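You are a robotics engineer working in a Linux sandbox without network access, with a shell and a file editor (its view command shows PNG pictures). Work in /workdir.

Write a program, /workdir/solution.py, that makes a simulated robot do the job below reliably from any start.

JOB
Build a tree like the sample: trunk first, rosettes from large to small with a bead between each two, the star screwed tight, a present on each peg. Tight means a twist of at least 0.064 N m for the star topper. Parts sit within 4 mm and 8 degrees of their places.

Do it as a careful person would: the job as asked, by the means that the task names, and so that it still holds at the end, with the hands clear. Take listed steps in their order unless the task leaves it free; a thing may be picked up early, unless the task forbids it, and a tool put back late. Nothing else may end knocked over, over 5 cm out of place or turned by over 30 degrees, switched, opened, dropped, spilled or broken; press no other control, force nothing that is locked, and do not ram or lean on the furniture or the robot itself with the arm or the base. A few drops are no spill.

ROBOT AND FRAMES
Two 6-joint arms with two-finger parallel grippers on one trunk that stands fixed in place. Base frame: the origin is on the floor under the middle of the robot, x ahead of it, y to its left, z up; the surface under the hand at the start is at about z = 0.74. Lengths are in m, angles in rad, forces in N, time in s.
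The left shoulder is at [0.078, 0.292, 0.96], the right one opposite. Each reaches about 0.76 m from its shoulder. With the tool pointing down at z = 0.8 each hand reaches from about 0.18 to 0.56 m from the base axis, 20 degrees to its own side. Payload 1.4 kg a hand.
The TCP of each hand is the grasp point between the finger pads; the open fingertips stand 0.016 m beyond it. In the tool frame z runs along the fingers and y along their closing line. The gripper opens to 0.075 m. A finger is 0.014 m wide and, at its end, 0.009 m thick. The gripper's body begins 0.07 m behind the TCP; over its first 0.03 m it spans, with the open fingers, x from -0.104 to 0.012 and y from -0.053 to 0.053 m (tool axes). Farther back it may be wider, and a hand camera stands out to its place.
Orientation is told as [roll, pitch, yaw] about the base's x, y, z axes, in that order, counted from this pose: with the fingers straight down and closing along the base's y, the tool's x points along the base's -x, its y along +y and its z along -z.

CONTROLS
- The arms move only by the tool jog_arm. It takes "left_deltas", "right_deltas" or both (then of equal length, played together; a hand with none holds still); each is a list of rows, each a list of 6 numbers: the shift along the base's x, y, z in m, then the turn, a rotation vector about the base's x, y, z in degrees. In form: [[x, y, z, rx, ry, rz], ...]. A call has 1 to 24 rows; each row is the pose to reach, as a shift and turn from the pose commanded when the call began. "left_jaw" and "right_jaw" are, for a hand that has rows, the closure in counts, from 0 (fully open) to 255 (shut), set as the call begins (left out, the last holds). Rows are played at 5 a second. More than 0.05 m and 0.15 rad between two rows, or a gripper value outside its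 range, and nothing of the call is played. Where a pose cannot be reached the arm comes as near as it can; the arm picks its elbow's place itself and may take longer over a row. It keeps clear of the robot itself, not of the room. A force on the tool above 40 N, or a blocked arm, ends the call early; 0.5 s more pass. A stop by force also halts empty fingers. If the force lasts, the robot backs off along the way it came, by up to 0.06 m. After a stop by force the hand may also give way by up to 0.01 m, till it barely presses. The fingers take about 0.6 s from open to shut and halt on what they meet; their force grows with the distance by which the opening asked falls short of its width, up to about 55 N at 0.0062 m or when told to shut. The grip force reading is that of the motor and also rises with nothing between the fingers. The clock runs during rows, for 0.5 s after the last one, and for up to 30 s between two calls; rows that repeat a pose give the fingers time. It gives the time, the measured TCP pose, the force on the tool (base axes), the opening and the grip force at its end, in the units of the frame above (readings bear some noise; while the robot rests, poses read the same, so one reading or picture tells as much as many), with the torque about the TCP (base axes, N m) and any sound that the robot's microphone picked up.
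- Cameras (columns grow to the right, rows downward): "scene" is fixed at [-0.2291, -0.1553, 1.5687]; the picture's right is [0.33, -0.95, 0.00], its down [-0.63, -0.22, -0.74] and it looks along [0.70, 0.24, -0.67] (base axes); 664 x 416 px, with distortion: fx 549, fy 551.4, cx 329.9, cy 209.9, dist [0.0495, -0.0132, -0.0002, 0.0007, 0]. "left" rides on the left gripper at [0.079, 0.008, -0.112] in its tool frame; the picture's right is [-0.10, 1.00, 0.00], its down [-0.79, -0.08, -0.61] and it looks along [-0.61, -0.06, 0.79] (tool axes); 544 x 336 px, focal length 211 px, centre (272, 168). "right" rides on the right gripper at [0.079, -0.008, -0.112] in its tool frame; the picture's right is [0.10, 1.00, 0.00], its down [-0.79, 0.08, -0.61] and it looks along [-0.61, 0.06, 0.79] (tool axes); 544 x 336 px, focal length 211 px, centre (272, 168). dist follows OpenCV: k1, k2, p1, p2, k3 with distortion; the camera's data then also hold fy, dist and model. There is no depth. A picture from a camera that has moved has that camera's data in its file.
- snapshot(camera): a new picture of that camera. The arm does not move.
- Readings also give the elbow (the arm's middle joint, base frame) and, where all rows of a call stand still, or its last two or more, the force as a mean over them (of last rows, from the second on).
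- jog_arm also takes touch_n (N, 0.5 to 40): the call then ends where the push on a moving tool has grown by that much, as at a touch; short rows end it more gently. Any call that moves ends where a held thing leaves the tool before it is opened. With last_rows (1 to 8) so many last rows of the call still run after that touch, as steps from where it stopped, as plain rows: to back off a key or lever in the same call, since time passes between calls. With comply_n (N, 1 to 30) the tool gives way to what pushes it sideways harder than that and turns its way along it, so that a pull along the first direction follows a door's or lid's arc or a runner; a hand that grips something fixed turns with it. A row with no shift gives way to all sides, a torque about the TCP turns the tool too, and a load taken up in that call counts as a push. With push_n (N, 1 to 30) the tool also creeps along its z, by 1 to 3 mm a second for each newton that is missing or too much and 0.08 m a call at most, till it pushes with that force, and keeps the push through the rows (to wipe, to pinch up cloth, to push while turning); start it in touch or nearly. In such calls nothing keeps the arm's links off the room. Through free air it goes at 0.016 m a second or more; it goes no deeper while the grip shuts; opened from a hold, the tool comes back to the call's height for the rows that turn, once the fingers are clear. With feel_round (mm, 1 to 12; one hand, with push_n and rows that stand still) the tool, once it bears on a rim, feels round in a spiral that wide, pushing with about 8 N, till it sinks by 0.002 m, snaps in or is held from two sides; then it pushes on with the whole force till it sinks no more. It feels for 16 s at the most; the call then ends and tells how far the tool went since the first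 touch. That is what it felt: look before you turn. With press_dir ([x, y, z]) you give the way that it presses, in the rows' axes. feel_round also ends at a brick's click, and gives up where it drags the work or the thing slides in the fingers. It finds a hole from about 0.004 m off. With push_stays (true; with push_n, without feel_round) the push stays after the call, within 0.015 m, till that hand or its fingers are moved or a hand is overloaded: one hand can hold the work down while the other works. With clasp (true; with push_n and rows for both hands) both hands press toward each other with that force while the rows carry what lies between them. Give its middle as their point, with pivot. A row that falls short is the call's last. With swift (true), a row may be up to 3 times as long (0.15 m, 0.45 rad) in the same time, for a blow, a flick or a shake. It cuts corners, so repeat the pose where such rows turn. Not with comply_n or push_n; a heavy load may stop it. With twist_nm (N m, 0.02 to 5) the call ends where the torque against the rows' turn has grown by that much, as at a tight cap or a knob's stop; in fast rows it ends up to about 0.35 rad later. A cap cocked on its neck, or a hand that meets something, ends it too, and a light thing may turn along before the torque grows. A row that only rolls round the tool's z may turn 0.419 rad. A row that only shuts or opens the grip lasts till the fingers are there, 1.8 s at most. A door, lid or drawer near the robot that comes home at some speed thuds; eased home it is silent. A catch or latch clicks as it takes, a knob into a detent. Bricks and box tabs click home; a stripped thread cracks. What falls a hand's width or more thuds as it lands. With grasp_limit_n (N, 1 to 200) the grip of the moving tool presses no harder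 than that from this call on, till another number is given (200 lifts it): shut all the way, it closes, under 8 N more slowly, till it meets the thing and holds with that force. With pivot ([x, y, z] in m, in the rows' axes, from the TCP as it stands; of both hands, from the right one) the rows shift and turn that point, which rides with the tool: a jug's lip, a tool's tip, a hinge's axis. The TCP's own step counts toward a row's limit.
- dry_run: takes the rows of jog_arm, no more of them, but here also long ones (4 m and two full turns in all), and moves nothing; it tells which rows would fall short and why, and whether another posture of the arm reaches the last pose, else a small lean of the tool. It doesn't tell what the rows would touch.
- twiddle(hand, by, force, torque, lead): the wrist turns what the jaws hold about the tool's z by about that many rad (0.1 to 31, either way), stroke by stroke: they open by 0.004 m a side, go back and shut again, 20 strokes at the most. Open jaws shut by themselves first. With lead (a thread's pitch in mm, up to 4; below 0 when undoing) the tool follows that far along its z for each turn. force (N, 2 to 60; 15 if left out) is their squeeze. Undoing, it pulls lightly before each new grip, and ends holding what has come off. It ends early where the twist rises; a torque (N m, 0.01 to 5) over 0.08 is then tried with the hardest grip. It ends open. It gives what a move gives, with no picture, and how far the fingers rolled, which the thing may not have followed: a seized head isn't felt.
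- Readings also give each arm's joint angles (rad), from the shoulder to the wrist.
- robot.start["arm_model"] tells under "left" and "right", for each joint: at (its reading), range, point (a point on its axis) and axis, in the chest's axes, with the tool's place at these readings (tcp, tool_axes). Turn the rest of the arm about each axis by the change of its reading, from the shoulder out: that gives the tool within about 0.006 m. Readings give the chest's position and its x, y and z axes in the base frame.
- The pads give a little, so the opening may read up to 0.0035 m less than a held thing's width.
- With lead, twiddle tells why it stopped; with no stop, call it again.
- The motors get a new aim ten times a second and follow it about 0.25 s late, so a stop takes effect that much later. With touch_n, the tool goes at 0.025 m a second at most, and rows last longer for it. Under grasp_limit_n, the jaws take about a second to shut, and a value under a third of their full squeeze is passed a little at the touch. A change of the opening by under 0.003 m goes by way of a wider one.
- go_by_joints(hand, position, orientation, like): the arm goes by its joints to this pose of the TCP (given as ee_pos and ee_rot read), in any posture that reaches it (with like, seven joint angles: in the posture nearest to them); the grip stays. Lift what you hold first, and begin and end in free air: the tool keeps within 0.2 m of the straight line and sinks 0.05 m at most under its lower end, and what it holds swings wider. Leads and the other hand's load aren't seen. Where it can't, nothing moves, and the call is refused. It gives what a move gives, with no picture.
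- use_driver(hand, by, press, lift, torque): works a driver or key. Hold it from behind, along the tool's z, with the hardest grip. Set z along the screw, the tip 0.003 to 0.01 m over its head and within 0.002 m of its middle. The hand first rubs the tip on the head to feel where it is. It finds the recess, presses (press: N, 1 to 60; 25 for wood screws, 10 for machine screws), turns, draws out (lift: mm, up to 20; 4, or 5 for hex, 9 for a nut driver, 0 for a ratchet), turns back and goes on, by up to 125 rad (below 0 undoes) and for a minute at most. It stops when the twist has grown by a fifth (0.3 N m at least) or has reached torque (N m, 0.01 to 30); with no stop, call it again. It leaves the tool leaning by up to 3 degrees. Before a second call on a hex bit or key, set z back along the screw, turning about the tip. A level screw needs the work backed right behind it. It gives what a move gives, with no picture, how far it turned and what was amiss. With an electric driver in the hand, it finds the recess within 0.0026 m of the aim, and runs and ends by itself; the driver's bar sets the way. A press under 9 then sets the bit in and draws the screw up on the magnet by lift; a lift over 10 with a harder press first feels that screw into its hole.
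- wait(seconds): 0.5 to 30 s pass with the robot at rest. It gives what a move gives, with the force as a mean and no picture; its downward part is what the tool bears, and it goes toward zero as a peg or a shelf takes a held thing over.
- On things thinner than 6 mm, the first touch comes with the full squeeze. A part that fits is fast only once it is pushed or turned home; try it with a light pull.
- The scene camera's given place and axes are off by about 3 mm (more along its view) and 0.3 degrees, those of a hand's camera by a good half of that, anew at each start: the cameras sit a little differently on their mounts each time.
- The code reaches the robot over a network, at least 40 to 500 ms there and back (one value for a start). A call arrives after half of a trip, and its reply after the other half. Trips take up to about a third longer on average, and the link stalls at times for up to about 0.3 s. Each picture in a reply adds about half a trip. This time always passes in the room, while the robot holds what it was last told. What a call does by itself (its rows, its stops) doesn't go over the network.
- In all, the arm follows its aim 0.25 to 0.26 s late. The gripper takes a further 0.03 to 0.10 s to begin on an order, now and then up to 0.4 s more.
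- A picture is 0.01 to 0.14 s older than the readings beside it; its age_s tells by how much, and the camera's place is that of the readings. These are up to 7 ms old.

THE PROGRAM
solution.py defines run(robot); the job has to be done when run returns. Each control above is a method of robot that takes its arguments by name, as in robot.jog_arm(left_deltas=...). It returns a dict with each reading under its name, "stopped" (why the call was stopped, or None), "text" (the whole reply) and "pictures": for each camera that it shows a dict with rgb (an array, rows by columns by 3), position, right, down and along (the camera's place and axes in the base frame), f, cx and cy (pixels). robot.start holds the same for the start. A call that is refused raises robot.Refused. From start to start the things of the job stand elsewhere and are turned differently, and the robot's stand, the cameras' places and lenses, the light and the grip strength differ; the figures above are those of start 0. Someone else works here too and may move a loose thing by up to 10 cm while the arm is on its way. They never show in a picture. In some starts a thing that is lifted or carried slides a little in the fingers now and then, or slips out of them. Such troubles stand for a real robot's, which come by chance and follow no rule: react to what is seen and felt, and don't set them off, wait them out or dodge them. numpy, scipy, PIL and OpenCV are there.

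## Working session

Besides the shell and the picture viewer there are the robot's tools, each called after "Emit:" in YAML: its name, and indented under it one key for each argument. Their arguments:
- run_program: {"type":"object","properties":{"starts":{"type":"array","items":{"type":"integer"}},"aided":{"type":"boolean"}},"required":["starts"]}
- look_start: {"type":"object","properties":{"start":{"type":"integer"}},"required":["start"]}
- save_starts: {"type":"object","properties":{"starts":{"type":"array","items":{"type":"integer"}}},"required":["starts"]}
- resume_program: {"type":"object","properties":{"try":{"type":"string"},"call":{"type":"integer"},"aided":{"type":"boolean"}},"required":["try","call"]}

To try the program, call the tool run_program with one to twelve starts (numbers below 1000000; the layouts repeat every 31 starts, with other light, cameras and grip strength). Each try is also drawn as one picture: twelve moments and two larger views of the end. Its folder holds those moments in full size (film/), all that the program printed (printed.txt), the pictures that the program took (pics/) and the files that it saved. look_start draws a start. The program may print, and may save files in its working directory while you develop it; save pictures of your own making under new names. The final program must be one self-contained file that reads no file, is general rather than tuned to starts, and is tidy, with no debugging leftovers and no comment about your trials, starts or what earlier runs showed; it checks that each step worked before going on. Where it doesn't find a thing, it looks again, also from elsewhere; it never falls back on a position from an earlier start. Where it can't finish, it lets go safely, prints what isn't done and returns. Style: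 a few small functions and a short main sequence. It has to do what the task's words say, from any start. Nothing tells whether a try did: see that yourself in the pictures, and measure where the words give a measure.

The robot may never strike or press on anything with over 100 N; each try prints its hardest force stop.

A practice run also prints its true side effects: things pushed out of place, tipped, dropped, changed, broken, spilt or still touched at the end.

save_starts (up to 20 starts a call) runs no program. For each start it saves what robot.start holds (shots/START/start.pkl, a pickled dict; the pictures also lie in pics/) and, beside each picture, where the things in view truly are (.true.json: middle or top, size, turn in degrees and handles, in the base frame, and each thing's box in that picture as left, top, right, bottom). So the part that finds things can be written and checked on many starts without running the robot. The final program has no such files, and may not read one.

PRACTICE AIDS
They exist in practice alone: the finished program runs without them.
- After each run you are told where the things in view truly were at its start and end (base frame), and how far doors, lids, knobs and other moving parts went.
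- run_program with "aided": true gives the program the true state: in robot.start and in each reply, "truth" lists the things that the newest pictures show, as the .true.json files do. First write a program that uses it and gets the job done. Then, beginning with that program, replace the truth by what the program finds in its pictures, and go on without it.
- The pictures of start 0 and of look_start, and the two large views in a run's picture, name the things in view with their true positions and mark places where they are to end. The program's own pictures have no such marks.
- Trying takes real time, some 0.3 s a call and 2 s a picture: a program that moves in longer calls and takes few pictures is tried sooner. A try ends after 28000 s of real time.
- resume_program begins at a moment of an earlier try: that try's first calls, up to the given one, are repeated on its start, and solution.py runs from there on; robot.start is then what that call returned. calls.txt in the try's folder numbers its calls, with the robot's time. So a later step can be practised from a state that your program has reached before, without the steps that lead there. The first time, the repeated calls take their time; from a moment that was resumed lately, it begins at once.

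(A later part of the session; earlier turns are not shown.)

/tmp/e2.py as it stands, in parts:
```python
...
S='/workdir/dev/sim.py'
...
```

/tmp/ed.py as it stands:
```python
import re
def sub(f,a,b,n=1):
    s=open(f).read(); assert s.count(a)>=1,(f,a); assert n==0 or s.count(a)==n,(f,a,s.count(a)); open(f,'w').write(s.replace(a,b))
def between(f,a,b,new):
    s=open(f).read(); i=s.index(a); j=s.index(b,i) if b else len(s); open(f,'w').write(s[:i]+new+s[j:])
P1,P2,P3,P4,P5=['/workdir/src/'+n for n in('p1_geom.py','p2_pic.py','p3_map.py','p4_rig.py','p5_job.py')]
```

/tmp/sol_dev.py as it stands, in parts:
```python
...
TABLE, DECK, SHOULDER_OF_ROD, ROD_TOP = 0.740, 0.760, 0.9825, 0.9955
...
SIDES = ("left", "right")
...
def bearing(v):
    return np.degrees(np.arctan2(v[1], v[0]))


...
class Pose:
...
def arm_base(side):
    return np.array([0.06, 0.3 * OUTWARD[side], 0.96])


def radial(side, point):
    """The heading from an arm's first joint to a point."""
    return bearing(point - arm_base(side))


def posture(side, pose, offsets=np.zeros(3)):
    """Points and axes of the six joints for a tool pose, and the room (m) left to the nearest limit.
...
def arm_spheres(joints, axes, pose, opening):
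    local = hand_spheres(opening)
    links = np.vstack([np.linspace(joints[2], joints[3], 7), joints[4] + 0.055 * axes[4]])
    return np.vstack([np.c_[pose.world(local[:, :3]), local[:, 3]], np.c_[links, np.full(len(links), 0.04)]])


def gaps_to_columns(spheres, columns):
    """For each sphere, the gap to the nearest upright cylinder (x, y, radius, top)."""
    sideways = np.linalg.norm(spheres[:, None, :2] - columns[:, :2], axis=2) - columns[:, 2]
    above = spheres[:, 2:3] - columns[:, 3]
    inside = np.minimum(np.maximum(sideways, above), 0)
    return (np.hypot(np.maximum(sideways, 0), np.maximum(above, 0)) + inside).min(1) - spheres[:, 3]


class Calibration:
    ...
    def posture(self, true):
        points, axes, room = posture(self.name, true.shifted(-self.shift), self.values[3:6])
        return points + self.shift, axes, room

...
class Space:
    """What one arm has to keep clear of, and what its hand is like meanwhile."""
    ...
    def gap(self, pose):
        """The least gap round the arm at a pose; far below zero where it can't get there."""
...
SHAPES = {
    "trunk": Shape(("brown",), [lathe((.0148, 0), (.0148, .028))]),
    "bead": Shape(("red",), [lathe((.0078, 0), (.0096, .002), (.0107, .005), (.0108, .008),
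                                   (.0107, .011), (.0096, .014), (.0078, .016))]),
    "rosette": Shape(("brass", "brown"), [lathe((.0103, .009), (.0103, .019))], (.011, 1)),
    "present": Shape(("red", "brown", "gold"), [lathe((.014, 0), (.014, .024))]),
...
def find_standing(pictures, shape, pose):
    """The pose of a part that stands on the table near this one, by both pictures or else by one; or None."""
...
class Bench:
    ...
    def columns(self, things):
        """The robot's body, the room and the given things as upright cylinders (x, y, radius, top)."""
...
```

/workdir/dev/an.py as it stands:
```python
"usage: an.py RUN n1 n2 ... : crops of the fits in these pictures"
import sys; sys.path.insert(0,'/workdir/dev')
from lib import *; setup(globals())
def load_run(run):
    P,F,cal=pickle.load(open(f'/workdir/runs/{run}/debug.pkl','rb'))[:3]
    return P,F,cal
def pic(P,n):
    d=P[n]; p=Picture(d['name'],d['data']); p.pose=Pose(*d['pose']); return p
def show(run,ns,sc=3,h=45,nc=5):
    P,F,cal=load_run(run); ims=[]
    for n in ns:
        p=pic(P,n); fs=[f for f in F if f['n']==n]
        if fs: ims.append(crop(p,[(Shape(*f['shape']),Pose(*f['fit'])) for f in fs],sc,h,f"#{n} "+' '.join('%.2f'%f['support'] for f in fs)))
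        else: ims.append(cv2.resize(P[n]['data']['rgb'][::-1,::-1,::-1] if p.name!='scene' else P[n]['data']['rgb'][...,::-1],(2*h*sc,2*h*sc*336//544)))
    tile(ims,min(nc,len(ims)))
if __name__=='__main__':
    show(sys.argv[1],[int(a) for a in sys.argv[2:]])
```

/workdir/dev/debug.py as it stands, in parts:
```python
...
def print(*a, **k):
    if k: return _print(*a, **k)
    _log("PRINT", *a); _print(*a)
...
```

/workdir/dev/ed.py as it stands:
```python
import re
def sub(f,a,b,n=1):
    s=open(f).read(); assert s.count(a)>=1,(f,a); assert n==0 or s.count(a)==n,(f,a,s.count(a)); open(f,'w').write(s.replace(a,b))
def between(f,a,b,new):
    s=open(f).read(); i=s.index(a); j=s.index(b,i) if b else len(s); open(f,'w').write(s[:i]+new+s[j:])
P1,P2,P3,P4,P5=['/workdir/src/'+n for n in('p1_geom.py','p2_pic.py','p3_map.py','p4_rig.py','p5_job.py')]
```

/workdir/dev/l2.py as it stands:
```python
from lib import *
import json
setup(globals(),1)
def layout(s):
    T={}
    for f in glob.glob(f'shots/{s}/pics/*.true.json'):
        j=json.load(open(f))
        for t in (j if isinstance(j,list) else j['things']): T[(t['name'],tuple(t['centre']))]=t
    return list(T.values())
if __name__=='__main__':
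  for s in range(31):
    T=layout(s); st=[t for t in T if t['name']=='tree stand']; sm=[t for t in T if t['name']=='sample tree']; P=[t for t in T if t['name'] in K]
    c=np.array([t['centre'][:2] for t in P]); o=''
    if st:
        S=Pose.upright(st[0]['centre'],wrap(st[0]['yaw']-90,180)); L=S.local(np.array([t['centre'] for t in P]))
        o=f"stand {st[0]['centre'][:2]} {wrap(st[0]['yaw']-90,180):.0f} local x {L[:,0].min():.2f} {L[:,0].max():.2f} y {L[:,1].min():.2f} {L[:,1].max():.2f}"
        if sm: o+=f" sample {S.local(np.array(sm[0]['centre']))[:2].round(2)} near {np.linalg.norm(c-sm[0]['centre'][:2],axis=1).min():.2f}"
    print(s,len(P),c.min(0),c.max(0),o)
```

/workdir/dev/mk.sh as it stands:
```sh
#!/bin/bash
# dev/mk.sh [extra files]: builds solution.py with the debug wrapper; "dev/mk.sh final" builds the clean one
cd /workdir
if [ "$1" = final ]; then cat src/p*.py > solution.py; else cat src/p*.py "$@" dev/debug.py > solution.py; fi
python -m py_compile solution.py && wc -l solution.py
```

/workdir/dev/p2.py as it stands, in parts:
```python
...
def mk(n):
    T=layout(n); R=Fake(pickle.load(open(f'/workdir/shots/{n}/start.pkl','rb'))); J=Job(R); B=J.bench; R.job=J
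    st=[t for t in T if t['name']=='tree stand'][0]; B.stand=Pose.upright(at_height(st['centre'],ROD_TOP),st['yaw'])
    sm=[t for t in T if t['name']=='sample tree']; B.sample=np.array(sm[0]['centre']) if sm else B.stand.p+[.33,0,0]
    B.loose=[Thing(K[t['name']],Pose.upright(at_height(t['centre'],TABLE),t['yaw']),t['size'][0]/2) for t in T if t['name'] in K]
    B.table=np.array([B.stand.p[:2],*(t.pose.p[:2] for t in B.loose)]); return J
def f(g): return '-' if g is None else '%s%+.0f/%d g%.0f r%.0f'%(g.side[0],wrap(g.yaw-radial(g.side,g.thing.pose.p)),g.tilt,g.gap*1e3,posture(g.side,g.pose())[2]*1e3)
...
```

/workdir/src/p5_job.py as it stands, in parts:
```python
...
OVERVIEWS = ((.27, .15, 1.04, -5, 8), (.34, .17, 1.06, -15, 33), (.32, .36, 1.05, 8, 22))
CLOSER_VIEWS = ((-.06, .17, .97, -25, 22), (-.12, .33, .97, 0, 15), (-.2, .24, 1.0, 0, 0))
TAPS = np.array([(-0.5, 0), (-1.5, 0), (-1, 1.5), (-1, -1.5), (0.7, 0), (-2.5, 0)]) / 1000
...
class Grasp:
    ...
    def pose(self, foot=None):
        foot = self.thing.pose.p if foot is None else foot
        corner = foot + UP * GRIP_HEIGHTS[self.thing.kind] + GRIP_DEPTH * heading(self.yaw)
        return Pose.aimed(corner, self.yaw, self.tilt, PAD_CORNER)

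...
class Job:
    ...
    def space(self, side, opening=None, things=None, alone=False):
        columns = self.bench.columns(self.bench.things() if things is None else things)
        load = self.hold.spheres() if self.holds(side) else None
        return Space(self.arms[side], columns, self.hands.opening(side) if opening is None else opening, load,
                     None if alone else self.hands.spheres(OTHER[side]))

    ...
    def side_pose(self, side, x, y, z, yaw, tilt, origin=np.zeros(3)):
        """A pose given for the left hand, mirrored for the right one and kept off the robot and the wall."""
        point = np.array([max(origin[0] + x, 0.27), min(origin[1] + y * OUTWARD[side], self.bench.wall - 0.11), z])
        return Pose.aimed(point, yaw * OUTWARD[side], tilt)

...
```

```bash
cd /workdir; cat > dev/g5.py <<'E'
from p2 import *
J=mk(5); B=J.bench; print('stand',B.stand.p,bearing(B.stand.R[:,0]),'sample',B.sample)
for t in B.loose: print(t.kind,t.radius,t.pose.p[:2],[round(np.linalg.norm((t.pose.p-arm_base(s))[:2]),3) for s in SIDES])
for t in [t for t in B.loose if t.kind=='present']:
  for side in SIDES:
    for tilt in (35,45,50,55,60,65,70):
        g=Grasp(side,t,radial(side,t.pose.p),tilt,.028); sp=Space(J.arms[side],B.columns([x for x in B.loose if x is not t]),g.opening)
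        P=g.pose(); j,ax,room=J.arms[side].posture(P); S=arm_spheres(j,ax,P,g.opening)
        print(t.pose.p[:2],side,tilt,'room %.1f'%(room*1e3),'table %.0f'%(((S[12:,2]-S[12:,3]).min()-TABLE)*1e3),'cols %.0f'%(gaps_to_columns(S,sp.columns).min()*1e3))
E
python dev/g5.py; python dev/l2.py | cut -c1-150
```

```text
stand [0.612  0.012  0.9955] -86.0 sample [0.942  0.012  0.9955]
trunk 0.015 [ 0.499 -0.105] [np.float64(0.597), np.float64(0.48)]
rosette 0.07 [0.706 0.245] [np.float64(0.648), np.float64(0.845)]
bead 0.011 [0.482 0.154] [np.float64(0.447), np.float64(0.62)]
rosette 0.061 [ 0.723 -0.218] [np.float64(0.841), np.float64(0.668)]
bead 0.011 [0.486 0.084] [np.float64(0.478), np.float64(0.574)]
rosette 0.052 [0.521 0.372] [np.float64(0.467), np.float64(0.815)]
bead 0.011 [ 0.505 -0.04 ] [np.float64(0.56), np.float64(0.515)]
rosette 0.043 [ 0.561 -0.317] [np.float64(0.795), np.float64(0.501)]
bead 0.011 [0.466 0.036] [np.float64(0.484), np.float64(0.527)]
rosette 0.034 [0.5   0.245] [np.float64(0.443), np.float64(0.7)]
bead 0.011 [ 0.432 -0.052] [np.float64(0.512), np.float64(0.447)]
rosette 0.026 [ 0.474 -0.186] [np.float64(0.638), np.float64(0.429)]
present 0.014 [0.722 0.055] [np.float64(0.706), np.float64(0.751)]
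present 0.014 [ 0.729 -0.005] [np.float64(0.735), np.float64(0.731)]
star 0.0245 [ 0.447 -0.359] [np.float64(0.764), np.float64(0.391)]
[0.722 0.055] left 35 room -65.2 table 58 cols 16
[0.722 0.055] left 45 room -24.8 table 32 cols 12
[0.722 0.055] left 50 room -6.6 table 19 cols -1
[0.722 0.055] left 55 room 10.0 table 5 cols -15
[0.722 0.055] left 60 room 24.6 table -9 cols -29
[0.722 0.055] left 65 room 36.9 table -22 cols -29
[0.722 0.055] left 70 room 46.7 table -36 cols -29
[0.722 0.055] right 35 room -110.4 table 58 cols -26
[0.722 0.055] right 45 room -70.1 table 32 cols -18
[0.722 0.055] right 50 room -51.9 table 19 cols -24
[0.722 0.055] right 55 room -35.3 table 5 cols -20
[0.722 0.055] right 60 room -20.6 table -9 cols -29
[0.722 0.055] right 65 room -8.1 table -22 cols -42
[0.722 0.055] right 70 room 1.9 table -36 cols -49
[ 0.729 -0.005] left 35 room -94.5 table 58 cols -10
[ 0.729 -0.005] left 45 room -54.2 table 32 cols -3
[ 0.729 -0.005] left 50 room -35.9 table 19 cols -5
[ 0.729 -0.005] left 55 room -19.4 table 5 cols -15
[ 0.729 -0.005] left 60 room -4.7 table -9 cols -29
[ 0.729 -0.005] left 65 room 7.7 table -22 cols -42
[ 0.729 -0.005] left 70 room 17.6 table -36 cols -56
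[ 0.729 -0.005] right 35 room -90.4 table 58 cols 12
[ 0.729 -0.005] right 45 room -50.1 table 32 cols 12
[ 0.729 -0.005] right 50 room -31.8 table 19 cols -1
[ 0.729 -0.005] right 55 room -15.3 table 5 cols -15
[ 0.729 -0.005] right 60 room -0.6 table -9 cols -29
[ 0.729 -0.005] right 65 room 11.8 table -22 cols -40
[ 0.729 -0.005] right 70 room 21.7 table -36 cols -42
0 15 [ 0.331 -0.286] [0.642 0.486] stand [0.489, 0.07] 2 local x -0.16 0.15 y -0.36 0.42
1 15 [ 0.376 -0.479] [0.71  0.299] stand [0.537, -0.09] -10 local x -0.19 0.15 y -0.38 0.38
2 14 [ 0.372 -0.358] [0.695 0.361] stand [0.527, -0.008] 0 local x -0.16 0.17 y -0.35 0.37
3 15 [ 0.387 -0.283] [0.693 0.427] stand [0.512, 0.064] 1 local x -0.12 0.18 y -0.35 0.36
4 15 [ 0.337 -0.516] [0.652 0.283] stand [0.465, -0.079] 7 local x -0.14 0.21 y -0.43 0.36
5 15 [ 0.432 -0.359] [0.729 0.372] stand [0.612, 0.012] 4 local x -0.19 0.12 y -0.36 0.37
6 15 [ 0.397 -0.427] [0.721 0.265] stand [0.56, -0.106] -1 local x -0.16 0.16 y -0.32 0.37
7 15 [ 0.327 -0.323] [0.652 0.417] stand [0.468, 0.079] 1 local x -0.14 0.18 y -0.40 0.34
8 15 [ 0.382 -0.479] [0.653 0.285] stand [0.519, -0.103] 0 local x -0.14 0.13 y -0.38 0.39
9 15 [ 0.401 -0.389] [0.692 0.419] stand [0.535, 0.015] 0 local x -0.13 0.16 y -0.40 0.40
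10 15 [ 0.285 -0.465] [0.602 0.285] stand [0.41, -0.07] -1 local x -0.13 0.19 y -0.39 0.36
11 15 [ 0.33 -0.47] [0.672 0.267] stand [0.505, -0.12] 1 local x -0.17 0.17 y -0.35 0.39
12 15 [ 0.343 -0.368] [0.696 0.48 ] stand [0.47, 0.075] 6 local x -0.17 0.24 y -0.43 0.40
13 15 [ 0.379 -0.399] [0.671 0.262] stand [0.537, -0.113] -2 local x -0.15 0.13 y -0.29 0.38
14 15 [ 0.382 -0.424] [0.708 0.279] stand [0.545, -0.047] -2 local x -0.17 0.16 y -0.38 0.32
15 15 [ 0.326 -0.431] [0.641 0.298] stand [0.47, -0.049] 11 local x -0.17 0.22 y -0.37 0.34
16 15 [ 0.281 -0.393] [0.592 0.406] stand [0.447, 0.019] 5 local x -0.17 0.14 y -0.40 0.39
17 15 [ 0.342 -0.435] [0.668 0.31 ] stand [0.471, -0.073] -6 local x -0.14 0.19 y -0.37 0.38
18 15 [ 0.386 -0.542] [0.707 0.301] stand [0.562, -0.091] -4 local x -0.17 0.14 y -0.44 0.39
19 15 [ 0.375 -0.465] [0.689 0.258] stand [0.541, -0.076] -12 local x -0.18 0.16 y -0.37 0.32
20 15 [ 0.338 -0.317] [0.684 0.419] stand [0.476, 0.053] 7 local x -0.15 0.23 y -0.38 0.37
21 15 [ 0.384 -0.495] [0.669 0.279] stand [0.541, -0.077] 4 local x -0.18 0.14 y -0.41 0.36
22 15 [ 0.355 -0.414] [0.655 0.301] stand [0.511, -0.059] -1 local x -0.16 0.14 y -0.35 0.36
23 15 [ 0.332 -0.44 ] [0.652 0.253] stand [0.515, -0.105] -3 local x -0.18 0.13 y -0.34 0.35
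24 15 [ 0.378 -0.563] [0.71 0.29] stand [0.52, -0.092] 11 local x -0.15 0.23 y -0.46 0.37
25 15 [ 0.362 -0.336] [0.688 0.378] stand [0.532, -0.035] 14 local x -0.23 0.21 y -0.28 0.39
26 15 [ 0.273 -0.422] [0.596 0.311] stand [0.439, -0.051] -4 local x -0.17 0.16 y -0.37 0.36
27 15 [ 0.261 -0.414] [0.606 0.305] stand [0.464, -0.092] 0 local x -0.20 0.14 y -0.32 0.40
28 15 [ 0.339 -0.475] [0.672 0.273] stand [0.514, -0.074] 3 local x -0.18 0.16 y -0.40 0.35
29 15 [ 0.379 -0.526] [0.677 0.274] stand [0.52, -0.118] -1 local x -0.14 0.16 y -0.41 0.39
30 15 [ 0.329 -0.349] [0.65  0.378] stand [0.506, 0.028] -4 local x -0.18 0.14 y -0.38 0.34
```

View /workdir/shots/5/pics/000_scene.png

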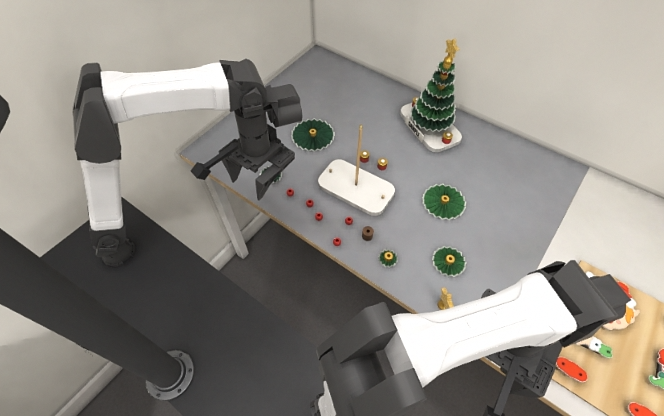

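```bash
cd /workdir; time OMP_NUM_THREADS=1 python dev/sim.py 16 18 2>&1 | cut -c1-700; python - <<'E'
import sys; sys.path.insert(0,'/workdir/dev')
from an import *
P,F,cal=load_run('019_start59')
for a in (7,16,25):
    ps=[pic(P,a),pic(P,a+1)]; f=[f for f in F if f['n']==a][0]; print(find_standing(ps,SHAPES['present'],Pose(*f['start'])).p)
import p2
for n in (10,27,5,0):
    J=p2.mk(n)
    for side in SIDES:
        g=J.side_pose(side,*CLOSER_VIEWS[2],J.bench.stand.p); print(n,side,g.p,J.space(side,.075,alone=True).gap(g))
E
```

```text
16 734s cpu 92 [] [] {}
18 798s cpu 191 [] ['MOVE@0 present [ 0.68 -0.13]->[ 0.54 -0.28]', 'pres:r+10/50 g-1 r27', 'MOVE@0 present [ 0.71 -0.08]->[ 0.68 -0.2 ]', 'MOVE@13 present [ 0.68 -0.2 ]->[0.52 0.22]'] {'take': "-1@0('right', [0.7, -0.081, 0.768], 29, 50, ['pick', 'bring_forward', 'stack'], 'alone -0.001')"}
[ 0.6099 -0.1337  0.74  ]
[ 0.6092 -0.1328  0.74  ]
[ 0.6095 -0.1331  0.74  ]
10 left [0.27 0.17 1.  ] 0.06081836884631912
10 right [ 0.27 -0.31  1.  ] 0.07606457465809055
27 left [0.27  0.148 1.   ] 0.06824914688632247
27 right [ 0.27  -0.332  1.   ] 0.07820181449953419
5 left [0.412 0.252 1.   ] -0.09995167369852555
5 right [ 0.412 -0.228  1.   ] -0.10142474170580955
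0 left [0.289 0.275 1.   ] 0.0355593738111354
0 right [ 0.289 -0.17   1.   ] 0.1266547360167948
real	3m13.534s
user	3m54.507s
sys	0m0.450s
```

```bash
cd /workdir; sed -i 's/(-.2, .24, 1.0, 0, 0))/(-.3, .24, 1.0, 0, 0))/' src/p5_job.py; dev/mk.sh; rm -rf src_021; cp -r src src_021
```

```text
1640 solution.py
```

Emit:
run_program:
  starts: [78,90,60,61,68,69,72,76,88,89,67,80]
  aided: true

```text
start 78: the program ran to its end; ended at 1567 s after 883 calls; force stops 0; side effects: none; picture: runs/021_start78/film.png
truly, at the start (base frame, m): tree stand middle [0.447, 0.019, 0.868], turned -85.0 degrees; tree trunk middle [0.324, -0.191, 0.754], turned -76.0 degrees; paper rosette middle [0.556, 0.255, 0.749], turned -81.0 degrees; spacer bead middle [0.281, 0.193, 0.748], turned 123.0 degrees; paper rosette middle [0.532, -0.198, 0.749], turned -79.0 degrees; spacer bead middle [0.347, 0.027, 0.748], turned -94.0 degrees; paper rosette middle [0.383, 0.406, 0.749], turned -71.0 degrees; spacer bead middle [0.282, 0.051, 0.748], turned -120.0 degrees; paper rosette middle [0.431, -0.365, 0.749], turned -84.0 degrees; spacer bead middle [0.328, -0.125, 0.748], turned -84.0 degrees; paper rosette middle [0.356, 0.196, 0.749], turned -104.0 degrees; spacer bead middle [0.286, -0.054, 0.748], turned -121.0 degrees; paper rosette middle [0.391, -0.193, 0.749], turned -105.0 degrees; round present middle [0.566, 0.066, 0.755], turned -67.0 degrees; round present middle [0.592, -0.004, 0.755], turned -79.0 degrees; star topper middle [0.324, -0.393, 0.774], turned -139.0 degrees
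truly, at the end (base frame, m): tree stand middle [0.459, 0.03, 0.868], turned -97.0 degrees; tree trunk middle [0.459, 0.03, 0.774], turned -71.0 degrees; paper rosette middle [0.459, 0.03, 0.797], turned -117.0 degrees; paper rosette middle [0.458, 0.029, 0.832], turned -63.0 degrees; paper rosette middle [0.458, 0.029, 0.867], turned -135.0 degrees; spacer bead middle [0.459, 0.03, 0.849], turned -71.0 degrees; paper rosette middle [0.458, 0.03, 0.936], turned -133.0 degrees; spacer bead middle [0.459, 0.03, 0.815], turned -117.0 degrees; paper rosette middle [0.458, 0.03, 0.971], turned -97.0 degrees; round present middle [0.469, 0.117, 0.775], turned -65.0 degrees; star topper middle [0.459, 0.03, 1.019], turned 168.0 degrees
Trouble: the rosette is not where it was.
Trouble: the rosette does not show in its place.
Trouble: the rosette does not show in its place.
The tree is built.

start 90: the program ran to its end; ended at 1348 s after 668 calls; force stops 0; side effects: none; picture: runs/021_start90/film.png
truly, at the start (base frame, m): tree stand middle [0.514, -0.074, 0.868], turned -87.0 degrees; tree trunk middle [0.362, -0.234, 0.754], turned 144.0 degrees; paper rosette middle [0.608, 0.135, 0.749], turned -94.0 degrees; spacer bead middle [0.353, 0.103, 0.748], turned -99.0 degrees; paper rosette middle [0.605, -0.336, 0.749], turned -9.0 degrees; spacer bead middle [0.488, 0.106, 0.748], turned -106.0 degrees; paper rosette middle [0.404, 0.273, 0.749], turned -96.0 degrees; spacer bead middle [0.347, -0.061, 0.748], turned 94.0 degrees; paper rosette middle [0.52, -0.475, 0.749], turned -89.0 degrees; spacer bead middle [0.403, -0.162, 0.748], turned -69.0 degrees; paper rosette middle [0.422, 0.1, 0.749], turned -88.0 degrees; spacer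 bead middle [0.339, -0.138, 0.748], turned -119.0 degrees; paper rosette middle [0.421, -0.322, 0.749], turned -75.0 degrees; round present middle [0.672, -0.089, 0.755], turned 22.0 degrees; round present middle [0.612, -0.133, 0.755], turned -80.0 degrees; star topper middle [0.358, -0.322, 0.774], turned -83.0 degrees
truly, at the end (base frame, m): tree stand middle [0.508, -0.068, 0.868], turned -94.0 degrees; tree trunk middle [0.508, -0.068, 0.774], turned 155.0 degrees; paper rosette middle [0.508, -0.069, 0.797], turned -114.0 degrees; spacer bead middle [0.507, -0.068, 0.954], turned -135.0 degrees; paper rosette middle [0.508, -0.068, 0.832], turned 10.0 degrees; spacer bead middle [0.508, -0.068, 0.919], turned -127.0 degrees; paper rosette middle [0.508, -0.068, 0.867], turned -113.0 degrees; spacer bead middle [0.508, -0.068, 0.884], turned 89.0 degrees; paper rosette middle [0.508, -0.068, 0.902], turned -49.0 degrees; paper rosette middle [0.507, -0.068, 0.936], turned -110.0 degrees; paper rosette middle [0.507, -0.068, 0.971], turned -51.0 degrees; round present middle [0.501, -0.155, 0.775], turned 50.0 degrees; round present middle [0.514, 0.019, 0.775], turned -109.0 degrees; star topper middle [0.508, -0.068, 1.019], turned 23.0 degrees
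The tree is built.

start 60: the program ran to its end; ended at 1339 s after 723 calls; force stops 0; side effects: none; picture: runs/021_start60/film.png
truly, at the start (base frame, m): tree stand middle [0.52, -0.118, 0.868], turned -91.0 degrees; tree trunk middle [0.403, -0.241, 0.754], turned -94.0 degrees; paper rosette middle [0.656, 0.087, 0.749], turned -100.0 degrees; spacer bead middle [0.48, 0.041, 0.748], turned -81.0 degrees; paper rosette middle [0.625, -0.305, 0.749], turned -90.0 degrees; spacer bead middle [0.379, -0.02, 0.748], turned -101.0 degrees; paper rosette middle [0.496, 0.274, 0.749], turned 101.0 degrees; spacer bead middle [0.423, 0.025, 0.748], turned -89.0 degrees; paper rosette middle [0.454, -0.406, 0.749], turned -93.0 degrees; spacer bead middle [0.406, -0.111, 0.748], turned -101.0 degrees; paper rosette middle [0.499, 0.137, 0.749], turned -53.0 degrees; spacer bead middle [0.403, -0.068, 0.748], turned -94.0 degrees; paper rosette middle [0.501, -0.285, 0.749], turned 145.0 degrees; round present middle [0.677, -0.086, 0.755], turned -80.0 degrees; round present middle [0.625, -0.073, 0.755], turned 107.0 degrees; star topper middle [0.44, -0.526, 0.774], turned -146.0 degrees
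truly, at the end (base frame, m): tree stand middle [0.516, -0.116, 0.868], turned -95.0 degrees; tree trunk middle [0.516, -0.115, 0.774], turned -94.0 degrees; paper rosette middle [0.516, -0.116, 0.797], turned -112.0 degrees; spacer bead middle [0.516, -0.116, 0.954], turned -93.0 degrees; paper rosette middle [0.516, -0.116, 0.832], turned -71.0 degrees; spacer bead middle [0.516, -0.116, 0.919], turned -138.0 degrees; paper rosette middle [0.516, -0.116, 0.867], turned 66.0 degrees; paper rosette middle [0.516, -0.116, 0.902], turned -50.0 degrees; paper rosette middle [0.516, -0.116, 0.936], turned -81.0 degrees; paper rosette middle [0.516, -0.116, 0.971], turned 165.0 degrees; round present middle [0.509, -0.204, 0.775], turned -67.0 degrees; round present middle [0.523, -0.029, 0.775], turned 55.0 degrees; star topper middle [0.516, -0.116, 1.019], turned -167.0 degrees
Trouble: the rosette is not where it was.
The tree is built.

start 61: the program ran to its end; ended at 1511 s after 728 calls; force stops 0; side effects: none; picture: runs/021_start61/film.png
truly, at the start (base frame, m): tree stand middle [0.506, 0.028, 0.868], turned 86.0 degrees; tree trunk middle [0.341, -0.131, 0.754], turned 58.0 degrees; paper rosette middle [0.6, 0.272, 0.749], turned -85.0 degrees; spacer bead middle [0.334, 0.102, 0.748], turned -89.0 degrees; paper rosette middle [0.596, -0.205, 0.749], turned -92.0 degrees; spacer bead middle [0.376, 0.086, 0.748], turned 104.0 degrees; paper rosette middle [0.409, 0.378, 0.749], turned 138.0 degrees; spacer bead middle [0.33, 0.051, 0.748], turned -76.0 degrees; paper rosette middle [0.418, -0.349, 0.749], turned -95.0 degrees; spacer bead middle [0.356, -0.01, 0.748], turned -86.0 degrees; paper rosette middle [0.468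, 0.222, 0.749], turned 169.0 degrees; spacer bead middle [0.41, -0.05, 0.748], turned -92.0 degrees; paper rosette middle [0.453, -0.18, 0.749], turned 9.0 degrees; round present middle [0.622, 0.132, 0.755], turned -59.0 degrees; round present middle [0.65, 0.012, 0.755], turned -73.0 degrees; star topper middle [0.329, -0.295, 0.774], turned 102.0 degrees
truly, at the end (base frame, m): tree stand middle [0.505, 0.036, 0.868], turned 83.0 degrees; tree trunk middle [0.505, 0.035, 0.774], turned 77.0 degrees; paper rosette middle [0.505, 0.036, 0.797], turned -108.0 degrees; paper rosette middle [0.505, 0.036, 0.832], turned -78.0 degrees; paper rosette middle [0.505, 0.035, 0.867], turned 79.0 degrees; paper rosette middle [0.505, 0.036, 0.902], turned -108.0 degrees; paper rosette middle [0.505, 0.036, 0.936], turned 146.0 degrees; paper rosette middle [0.505, 0.036, 0.971], turned 25.0 degrees; round present middle [0.493, -0.051, 0.775], turned 1.0 degrees; round present middle [0.516, 0.122, 0.775], turned -151.0 degrees; star topper middle [0.505, 0.036, 1.019], turned -143.0 degrees
Trouble: the bead is not where it was.
The tree is built.

start 68: the program ran to its end; ended at 1430 s after 716 calls; force stops 0; side effects: none; picture: runs/021_start68/film.png
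truly, at the start (base frame, m): tree stand middle [0.56, -0.106, 0.868], turned -91.0 degrees; tree trunk middle [0.46, -0.215, 0.754], turned -77.0 degrees; paper rosette middle [0.721, 0.103, 0.749], turned -96.0 degrees; spacer bead middle [0.461, -0.018, 0.748], turned -72.0 degrees; paper rosette middle [0.625, -0.305, 0.749], turned -90.0 degrees; spacer bead middle [0.456, -0.115, 0.748], turned -84.0 degrees; paper rosette middle [0.518, 0.265, 0.749], turned -110.0 degrees; spacer bead middle [0.399, -0.002, 0.748], turned 45.0 degrees; paper rosette middle [0.44, -0.405, 0.749], turned -73.0 degrees; spacer bead middle [0.397, -0.076, 0.748], turned -85.0 degrees; paper rosette middle [0.474, 0.079, 0.749], turned 163.0 degrees; spacer bead middle [0.406, -0.24, 0.748], turned -67.0 degrees; paper rosette middle [0.477, -0.295, 0.749], turned -105.0 degrees; round present middle [0.574, 0.056, 0.755], turned -86.0 degrees; round present middle [0.674, -0.08, 0.755], turned 131.0 degrees; star topper middle [0.629, -0.427, 0.774], turned -61.0 degrees
truly, at the end (base frame, m): tree stand middle [0.557, -0.102, 0.868], turned -96.0 degrees; tree trunk middle [0.556, -0.102, 0.774], turned -74.0 degrees; paper rosette middle [0.557, -0.102, 0.797], turned -119.0 degrees; paper rosette middle [0.557, -0.102, 0.832], turned -74.0 degrees; spacer bead middle [0.557, -0.102, 0.815], turned -95.0 degrees; paper rosette middle [0.557, -0.102, 0.867], turned -151.0 degrees; paper rosette middle [0.557, -0.102, 0.902], turned -50.0 degrees; spacer bead middle [0.557, -0.102, 0.919], turned -98.0 degrees; paper rosette middle [0.557, -0.102, 0.936], turned 136.0 degrees; spacer bead middle [0.557, -0.102, 0.954], turned -52.0 degrees; paper rosette middle [0.557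, -0.102, 0.971], turned -88.0 degrees; round present middle [0.565, -0.015, 0.775], turned -152.0 degrees; round present middle [0.547, -0.189, 0.775], turned 164.0 degrees; star topper middle [0.557, -0.102, 1.019], turned 19.0 degrees
The tree is built.

start 69: the program ran to its end; ended at 1244 s after 692 calls; force stops 0; side effects: none; picture: runs/021_start69/film.png
truly, at the start (base frame, m): tree stand middle [0.468, 0.079, 0.868], turned -89.0 degrees; tree trunk middle [0.367, -0.138, 0.754], turned -59.0 degrees; paper rosette middle [0.638, 0.249, 0.749], turned -106.0 degrees; spacer bead middle [0.327, 0.229, 0.748], turned -76.0 degrees; paper rosette middle [0.573, -0.118, 0.749], turned -83.0 degrees; spacer bead middle [0.369, 0.171, 0.748], turned -45.0 degrees; paper rosette middle [0.519, 0.417, 0.749], turned -13.0 degrees; spacer bead middle [0.371, 0.115, 0.748], turned -94.0 degrees; paper rosette middle [0.504, -0.323, 0.749], turned -88.0 degrees; spacer bead middle [0.338, 0.021, 0.748], turned -88.0 degrees; paper rosette middle [0.477, 0.263, 0.749], turned -87.0 degrees; spacer bead middle [0.332, -0.068, 0.748], turned -78.0 degrees; paper rosette middle [0.441, -0.098, 0.749], turned -81.0 degrees; round present middle [0.572, 0.117, 0.755], turned -54.0 degrees; round present middle [0.652, 0.127, 0.755], turned 53.0 degrees; star topper middle [0.352, -0.297, 0.774], turned -22.0 degrees
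truly, at the end (base frame, m): tree stand middle [0.464, 0.081, 0.868], turned -95.0 degrees; paper rosette middle [0.465, 0.081, 0.797], turned -133.0 degrees; paper rosette middle [0.465, 0.081, 0.832], turned -73.0 degrees; paper rosette middle [0.465, 0.08, 0.867], turned -58.0 degrees; paper rosette middle [0.464, 0.081, 0.902], turned -74.0 degrees; paper rosette middle [0.465, 0.081, 0.936], turned -118.0 degrees; paper rosette middle [0.465, 0.081, 0.971], turned -70.0 degrees; round present middle [0.457, -0.007, 0.775], turned 62.0 degrees; round present middle [0.471, 0.168, 0.775], turned -4.0 degrees; star topper middle [0.464, 0.081, 1.019], turned 40.0 degrees; elf hand middle [0.46, -0.614, 0.758], turned -150.0 degrees
Trouble: the rosette is not where it was.
The tree is built.

start 72: the program ran to its end; ended at 1477 s after 661 calls; force stops 0; side effects: none; picture: runs/021_start72/film.png
truly, at the start (base frame, m): tree stand middle [0.41, -0.07, 0.868], turned -91.0 degrees; tree trunk middle [0.305, -0.304, 0.754], turned -86.0 degrees; paper rosette middle [0.602, 0.131, 0.749], turned -96.0 degrees; spacer bead middle [0.337, 0.114, 0.748], turned -66.0 degrees; paper rosette middle [0.529, -0.3, 0.749], turned -80.0 degrees; spacer bead middle [0.288, 0.011, 0.748], turned -107.0 degrees; paper rosette middle [0.421, 0.285, 0.749], turned -113.0 degrees; spacer bead middle [0.285, -0.039, 0.748], turned 44.0 degrees; paper rosette middle [0.52, -0.465, 0.749], turned -97.0 degrees; spacer bead middle [0.285, -0.1, 0.748], turned -82.0 degrees; paper rosette middle [0.442, 0.106, 0.749], turned -100.0 degrees; spacer bead middle [0.318, -0.189, 0.748], turned -78.0 degrees; paper rosette middle [0.39, -0.253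, 0.749], turned -122.0 degrees; round present middle [0.582, -0.077, 0.755], turned -55.0 degrees; round present middle [0.557, -0.176, 0.755], turned -98.0 degrees; star topper middle [0.319, -0.364, 0.774], turned -110.0 degrees
truly, at the end (base frame, m): tree stand middle [0.404, -0.067, 0.868], turned -93.0 degrees; tree trunk middle [0.404, -0.067, 0.774], turned 9.0 degrees; paper rosette middle [0.405, -0.067, 0.797], turned -117.0 degrees; spacer bead middle [0.405, -0.067, 0.815], turned -81.0 degrees; paper rosette middle [0.405, -0.067, 0.832], turned -38.0 degrees; spacer bead middle [0.405, -0.067, 0.919], turned -96.0 degrees; paper rosette middle [0.405, -0.067, 0.867], turned -162.0 degrees; spacer bead middle [0.405, -0.067, 0.884], turned 63.0 degrees; paper rosette middle [0.405, -0.067, 0.902], turned -39.0 degrees; spacer bead middle [0.405, -0.067, 0.849], turned -72.0 degrees; paper rosette middle [0.405, -0.067, 0.936], turned -120.0 degrees; round present middle [0.41, 0.02, 0.775], turned -87.0 degrees; round present middle [0.399, -0.154, 0.775], turned -30.0 degrees
The tree is built.

start 76: the program ran to its end; ended at 1811 s after 890 calls; force stops 0; side effects: none; picture: runs/021_start76/film.png
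truly, at the start (base frame, m): tree stand middle [0.545, -0.047, 0.868], turned -92.0 degrees; tree trunk middle [0.384, -0.179, 0.754], turned -87.0 degrees; paper rosette middle [0.675, 0.213, 0.749], turned -70.0 degrees; spacer bead middle [0.436, 0.14, 0.748], turned -102.0 degrees; paper rosette middle [0.627, -0.252, 0.749], turned -87.0 degrees; spacer bead middle [0.445, 0.093, 0.748], turned -88.0 degrees; paper rosette middle [0.465, 0.279, 0.749], turned -160.0 degrees; spacer bead middle [0.382, 0.056, 0.748], turned -82.0 degrees; paper rosette middle [0.56, -0.424, 0.749], turned -96.0 degrees; spacer bead middle [0.396, -0.037, 0.748], turned -125.0 degrees; paper rosette middle [0.518, 0.158, 0.749], turned -99.0 degrees; spacer bead middle [0.441, -0.097, 0.748], turned -105.0 degrees; paper rosette middle [0.484, -0.254, 0.749], turned -61.0 degrees; round present middle [0.676, 0.043, 0.755], turned -101.0 degrees; round present middle [0.708, -0.087, 0.755], turned -106.0 degrees; star topper middle [0.398, -0.273, 0.774], turned -119.0 degrees
truly, at the end (base frame, m): tree stand middle [0.543, -0.043, 0.868], turned -96.0 degrees; tree trunk middle [0.543, -0.044, 0.774], turned -86.0 degrees; paper rosette middle [0.542, -0.043, 0.797], turned -108.0 degrees; paper rosette middle [0.542, -0.043, 0.832], turned -71.0 degrees; spacer bead middle [0.543, -0.044, 0.815], turned -109.0 degrees; paper rosette middle [0.542, -0.043, 0.867], turned 164.0 degrees; paper rosette middle [0.542, -0.043, 0.902], turned -56.0 degrees; paper rosette middle [0.542, -0.043, 0.936], turned -119.0 degrees; paper rosette middle [0.542, -0.043, 0.971], turned 38.0 degrees; round present middle [0.552, 0.044, 0.775], turned -161.0 degrees; round present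 middle [0.534, -0.131, 0.775], turned -70.0 degrees; star topper middle [0.543, -0.043, 1.019], turned -154.0 degrees
Trouble: the left arm stopped: stopped in row 9 (left hand): the held thing left the tool; the commanded pose is now the measured one.
Trouble: the present is not where it was.
Trouble: the present is not where it was.
Trouble: the present is not where it was.
Trouble: the present is not where it was.
The tree is built.

start 88: the program ran to its end; ended at 1361 s after 663 calls; force stops 0; side effects: none; picture: runs/021_start88/film.png
truly, at the start (base frame, m): tree stand middle [0.439, -0.051, 0.868], turned -94.0 degrees; tree trunk middle [0.309, -0.236, 0.754], turned -94.0 degrees; paper rosette middle [0.583, 0.157, 0.749], turned -95.0 degrees; spacer bead middle [0.301, 0.094, 0.748], turned -104.0 degrees; paper rosette middle [0.541, -0.286, 0.749], turned -92.0 degrees; spacer bead middle [0.273, 0.022, 0.748], turned -91.0 degrees; paper rosette middle [0.378, 0.311, 0.749], turned -77.0 degrees; spacer bead middle [0.318, -0.015, 0.748], turned -105.0 degrees; paper rosette middle [0.477, -0.422, 0.749], turned -115.0 degrees; spacer bead middle [0.309, -0.078, 0.748], turned -82.0 degrees; paper rosette middle [0.405, 0.178, 0.749], turned -107.0 degrees; spacer bead middle [0.325, -0.153, 0.748], turned -66.0 degrees; paper rosette middle [0.404, -0.252, 0.749], turned 15.0 degrees; round present middle [0.596, -0.006, 0.755], turned -103.0 degrees; round present middle [0.592, -0.127, 0.755], turned -77.0 degrees; star topper middle [0.315, -0.376, 0.774], turned 167.0 degrees
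truly, at the end (base frame, m): tree stand middle [0.431, -0.045, 0.868], turned -96.0 degrees; tree trunk middle [0.431, -0.045, 0.774], turned -68.0 degrees; paper rosette middle [0.431, -0.045, 0.797], turned -113.0 degrees; spacer bead middle [0.431, -0.044, 0.815], turned -128.0 degrees; paper rosette middle [0.431, -0.044, 0.832], turned -66.0 degrees; paper rosette middle [0.431, -0.045, 0.867], turned -112.0 degrees; paper rosette middle [0.431, -0.044, 0.902], turned -36.0 degrees; spacer bead middle [0.431, -0.045, 0.849], turned -67.0 degrees; paper rosette middle [0.431, -0.045, 0.936], turned -132.0 degrees; paper rosette middle [0.431, -0.045, 0.971], turned 39.0 degrees; round present middle [0.44, 0.042, 0.775], turned -151.0 degrees; round present middle [0.421, -0.132, 0.775], turned -22.0 degrees; star topper middle [0.431, -0.045, 1.019], turned -145.0 degrees
The tree is built.

start 89: the program ran to its end; ended at 1359 s after 744 calls; force stops 0; side effects: none; picture: runs/021_start89/film.png
truly, at the start (base frame, m): tree stand middle [0.464, -0.092, 0.868], turned -90.0 degrees; tree trunk middle [0.316, -0.284, 0.754], turned -64.0 degrees; paper rosette middle [0.54, 0.112, 0.749], turned -84.0 degrees; spacer bead middle [0.358, -0.053, 0.748], turned -71.0 degrees; paper rosette middle [0.556, -0.317, 0.749], turned -101.0 degrees; spacer bead middle [0.29, 0.002, 0.748], turned -112.0 degrees; paper rosette middle [0.51, 0.305, 0.749], turned 11.0 degrees; spacer bead middle [0.288, -0.07, 0.748], turned -126.0 degrees; paper rosette middle [0.372, -0.414, 0.749], turned -106.0 degrees; spacer bead middle [0.374, -0.188, 0.748], turned -75.0 degrees; paper rosette middle [0.312, 0.119, 0.749], turned -112.0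 degrees; spacer bead middle [0.316, -0.228, 0.748], turned -68.0 degrees; paper rosette middle [0.437, -0.271, 0.749], turned -89.0 degrees; round present middle [0.432, 0.059, 0.755], turned -82.0 degrees; round present middle [0.606, -0.053, 0.755], turned 25.0 degrees; star topper middle [0.261, -0.313, 0.774], turned -99.0 degrees
truly, at the end (base frame, m): tree stand middle [0.46, -0.089, 0.868], turned -95.0 degrees; paper rosette middle [0.461, -0.09, 0.797], turned -114.0 degrees; paper rosette middle [0.461, -0.089, 0.832], turned -82.0 degrees; spacer bead middle [0.461, -0.089, 0.954], turned -100.0 degrees; paper rosette middle [0.461, -0.09, 0.867], turned -72.0 degrees; paper rosette middle [0.461, -0.09, 0.902], turned -76.0 degrees; paper rosette middle [0.461, -0.089, 0.936], turned -145.0 degrees; paper rosette middle [0.461, -0.09, 0.971], turned -60.0 degrees; round present middle [0.467, -0.002, 0.775], turned -130.0 degrees; round present middle [0.453, -0.177, 0.775], turned 110.0 degrees; star topper middle [0.46, -0.089, 1.019], turned -46.0 degrees
Trouble: the rosette is not where it was.
The tree is built.

start 67: the program ran to its end; ended at 1531 s after 863 calls; force stops 0; side effects: none; picture: runs/021_start67/film.png
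truly, at the start (base frame, m): tree stand middle [0.612, 0.012, 0.868], turned -86.0 degrees; tree trunk middle [0.499, -0.105, 0.754], turned -95.0 degrees; paper rosette middle [0.706, 0.245, 0.749], turned -105.0 degrees; spacer bead middle [0.482, 0.154, 0.748], turned 16.0 degrees; paper rosette middle [0.723, -0.218, 0.749], turned -67.0 degrees; spacer bead middle [0.486, 0.084, 0.748], turned -90.0 degrees; paper rosette middle [0.521, 0.372, 0.749], turned -147.0 degrees; spacer bead middle [0.505, -0.04, 0.748], turned -180.0 degrees; paper rosette middle [0.561, -0.317, 0.749], turned -113.0 degrees; spacer bead middle [0.466, 0.036, 0.748], turned -102.0 degrees; paper rosette middle [0.5, 0.245, 0.749], turned -89.0 degrees; spacer bead middle [0.432, -0.052, 0.748], turned -86.0 degrees; paper rosette middle [0.474, -0.186, 0.749], turned -112.0 degrees; round present middle [0.722, 0.055, 0.755], turned -88.0 degrees; round present middle [0.729, -0.005, 0.755], turned -100.0 degrees; star topper middle [0.447, -0.359, 0.774], turned 51.0 degrees
truly, at the end (base frame, m): tree stand middle [0.622, 0.018, 0.868], turned -96.0 degrees; paper rosette middle [0.621, 0.018, 0.797], turned -146.0 degrees; paper rosette middle [0.621, 0.018, 0.832], turned -60.0 degrees; spacer bead middle [0.622, 0.018, 0.919], turned -108.0 degrees; paper rosette middle [0.621, 0.018, 0.867], turned 166.0 degrees; paper rosette middle [0.622, 0.018, 0.902], turned -60.0 degrees; spacer bead middle [0.622, 0.018, 0.954], turned -108.0 degrees; paper rosette middle [0.622, 0.018, 0.936], turned -121.0 degrees; paper rosette middle [0.622, 0.018, 0.971], turned -105.0 degrees; round present middle [0.613, -0.069, 0.775], turned -10.0 degrees; round present middle [0.729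, -0.005, 0.755], turned -100.0 degrees; star topper middle [0.622, 0.018, 1.019], turned 23.0 degrees
Trouble: no hand can get at the part.
Trouble: no hand can get at the part.
Trouble: the part is not to be seen.
Trouble: no hand can get at the part.
Trouble: no hand can get at the part.
Trouble: the part is not to be seen.
Trouble: the part is not to be seen.
Not done: the second present

start 80: the program ran to its end; ended at 1486 s after 735 calls; force stops 0; side effects: none; picture: runs/021_start80/film.png
truly, at the start (base frame, m): tree stand middle [0.562, -0.091, 0.868], turned -94.0 degrees; tree trunk middle [0.392, -0.237, 0.754], turned -85.0 degrees; paper rosette middle [0.639, 0.111, 0.749], turned -88.0 degrees; spacer bead middle [0.453, -0.011, 0.748], turned 0.0 degrees; paper rosette middle [0.663, -0.339, 0.749], turned -92.0 degrees; spacer bead middle [0.455, 0.033, 0.748], turned -115.0 degrees; paper rosette middle [0.532, 0.301, 0.749], turned -54.0 degrees; spacer bead middle [0.424, -0.051, 0.748], turned -92.0 degrees; paper rosette middle [0.512, -0.48, 0.749], turned -107.0 degrees; spacer bead middle [0.446, -0.105, 0.748], turned -106.0 degrees; paper rosette middle [0.464, 0.145, 0.749], turned -60.0 degrees; spacer bead middle [0.386, -0.14, 0.748], turned 9.0 degrees; paper rosette middle [0.424, -0.309, 0.749], turned -69.0 degrees; round present middle [0.707, -0.077, 0.755], turned -93.0 degrees; round present middle [0.678, -0.132, 0.755], turned -91.0 degrees; star topper middle [0.657, -0.542, 0.774], turned 70.0 degrees
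truly, at the end (base frame, m): tree stand middle [0.559, -0.087, 0.868], turned -98.0 degrees; paper rosette middle [0.56, -0.087, 0.797], turned -106.0 degrees; spacer bead middle [0.56, -0.087, 0.919], turned -4.0 degrees; paper rosette middle [0.56, -0.087, 0.832], turned -69.0 degrees; spacer bead middle [0.56, -0.087, 0.954], turned -139.0 degrees; paper rosette middle [0.56, -0.087, 0.867], turned -102.0 degrees; paper rosette middle [0.56, -0.087, 0.902], turned -64.0 degrees; paper rosette middle [0.56, -0.087, 0.936], turned -93.0 degrees; paper rosette middle [0.56, -0.087, 0.971], turned -50.0 degrees; round present middle [0.789, -0.131, 0.755], turned -78.0 degrees; round present middle [0.547, -0.174, 0.775], turned -25.0 degrees; star topper middle [0.559, -0.087, 1.019], turned 110.0 degrees
Trouble: the present is not where it was.
Trouble: no hand can get at the part.
Trouble: no hand can get at the part.
Trouble: no hand can get at the part.
Trouble: no hand can get at the part.
Trouble: no hand can get at the part.
Trouble: no hand can get at the part.
Trouble: no hand can get at the part.
Not done: the second present
```

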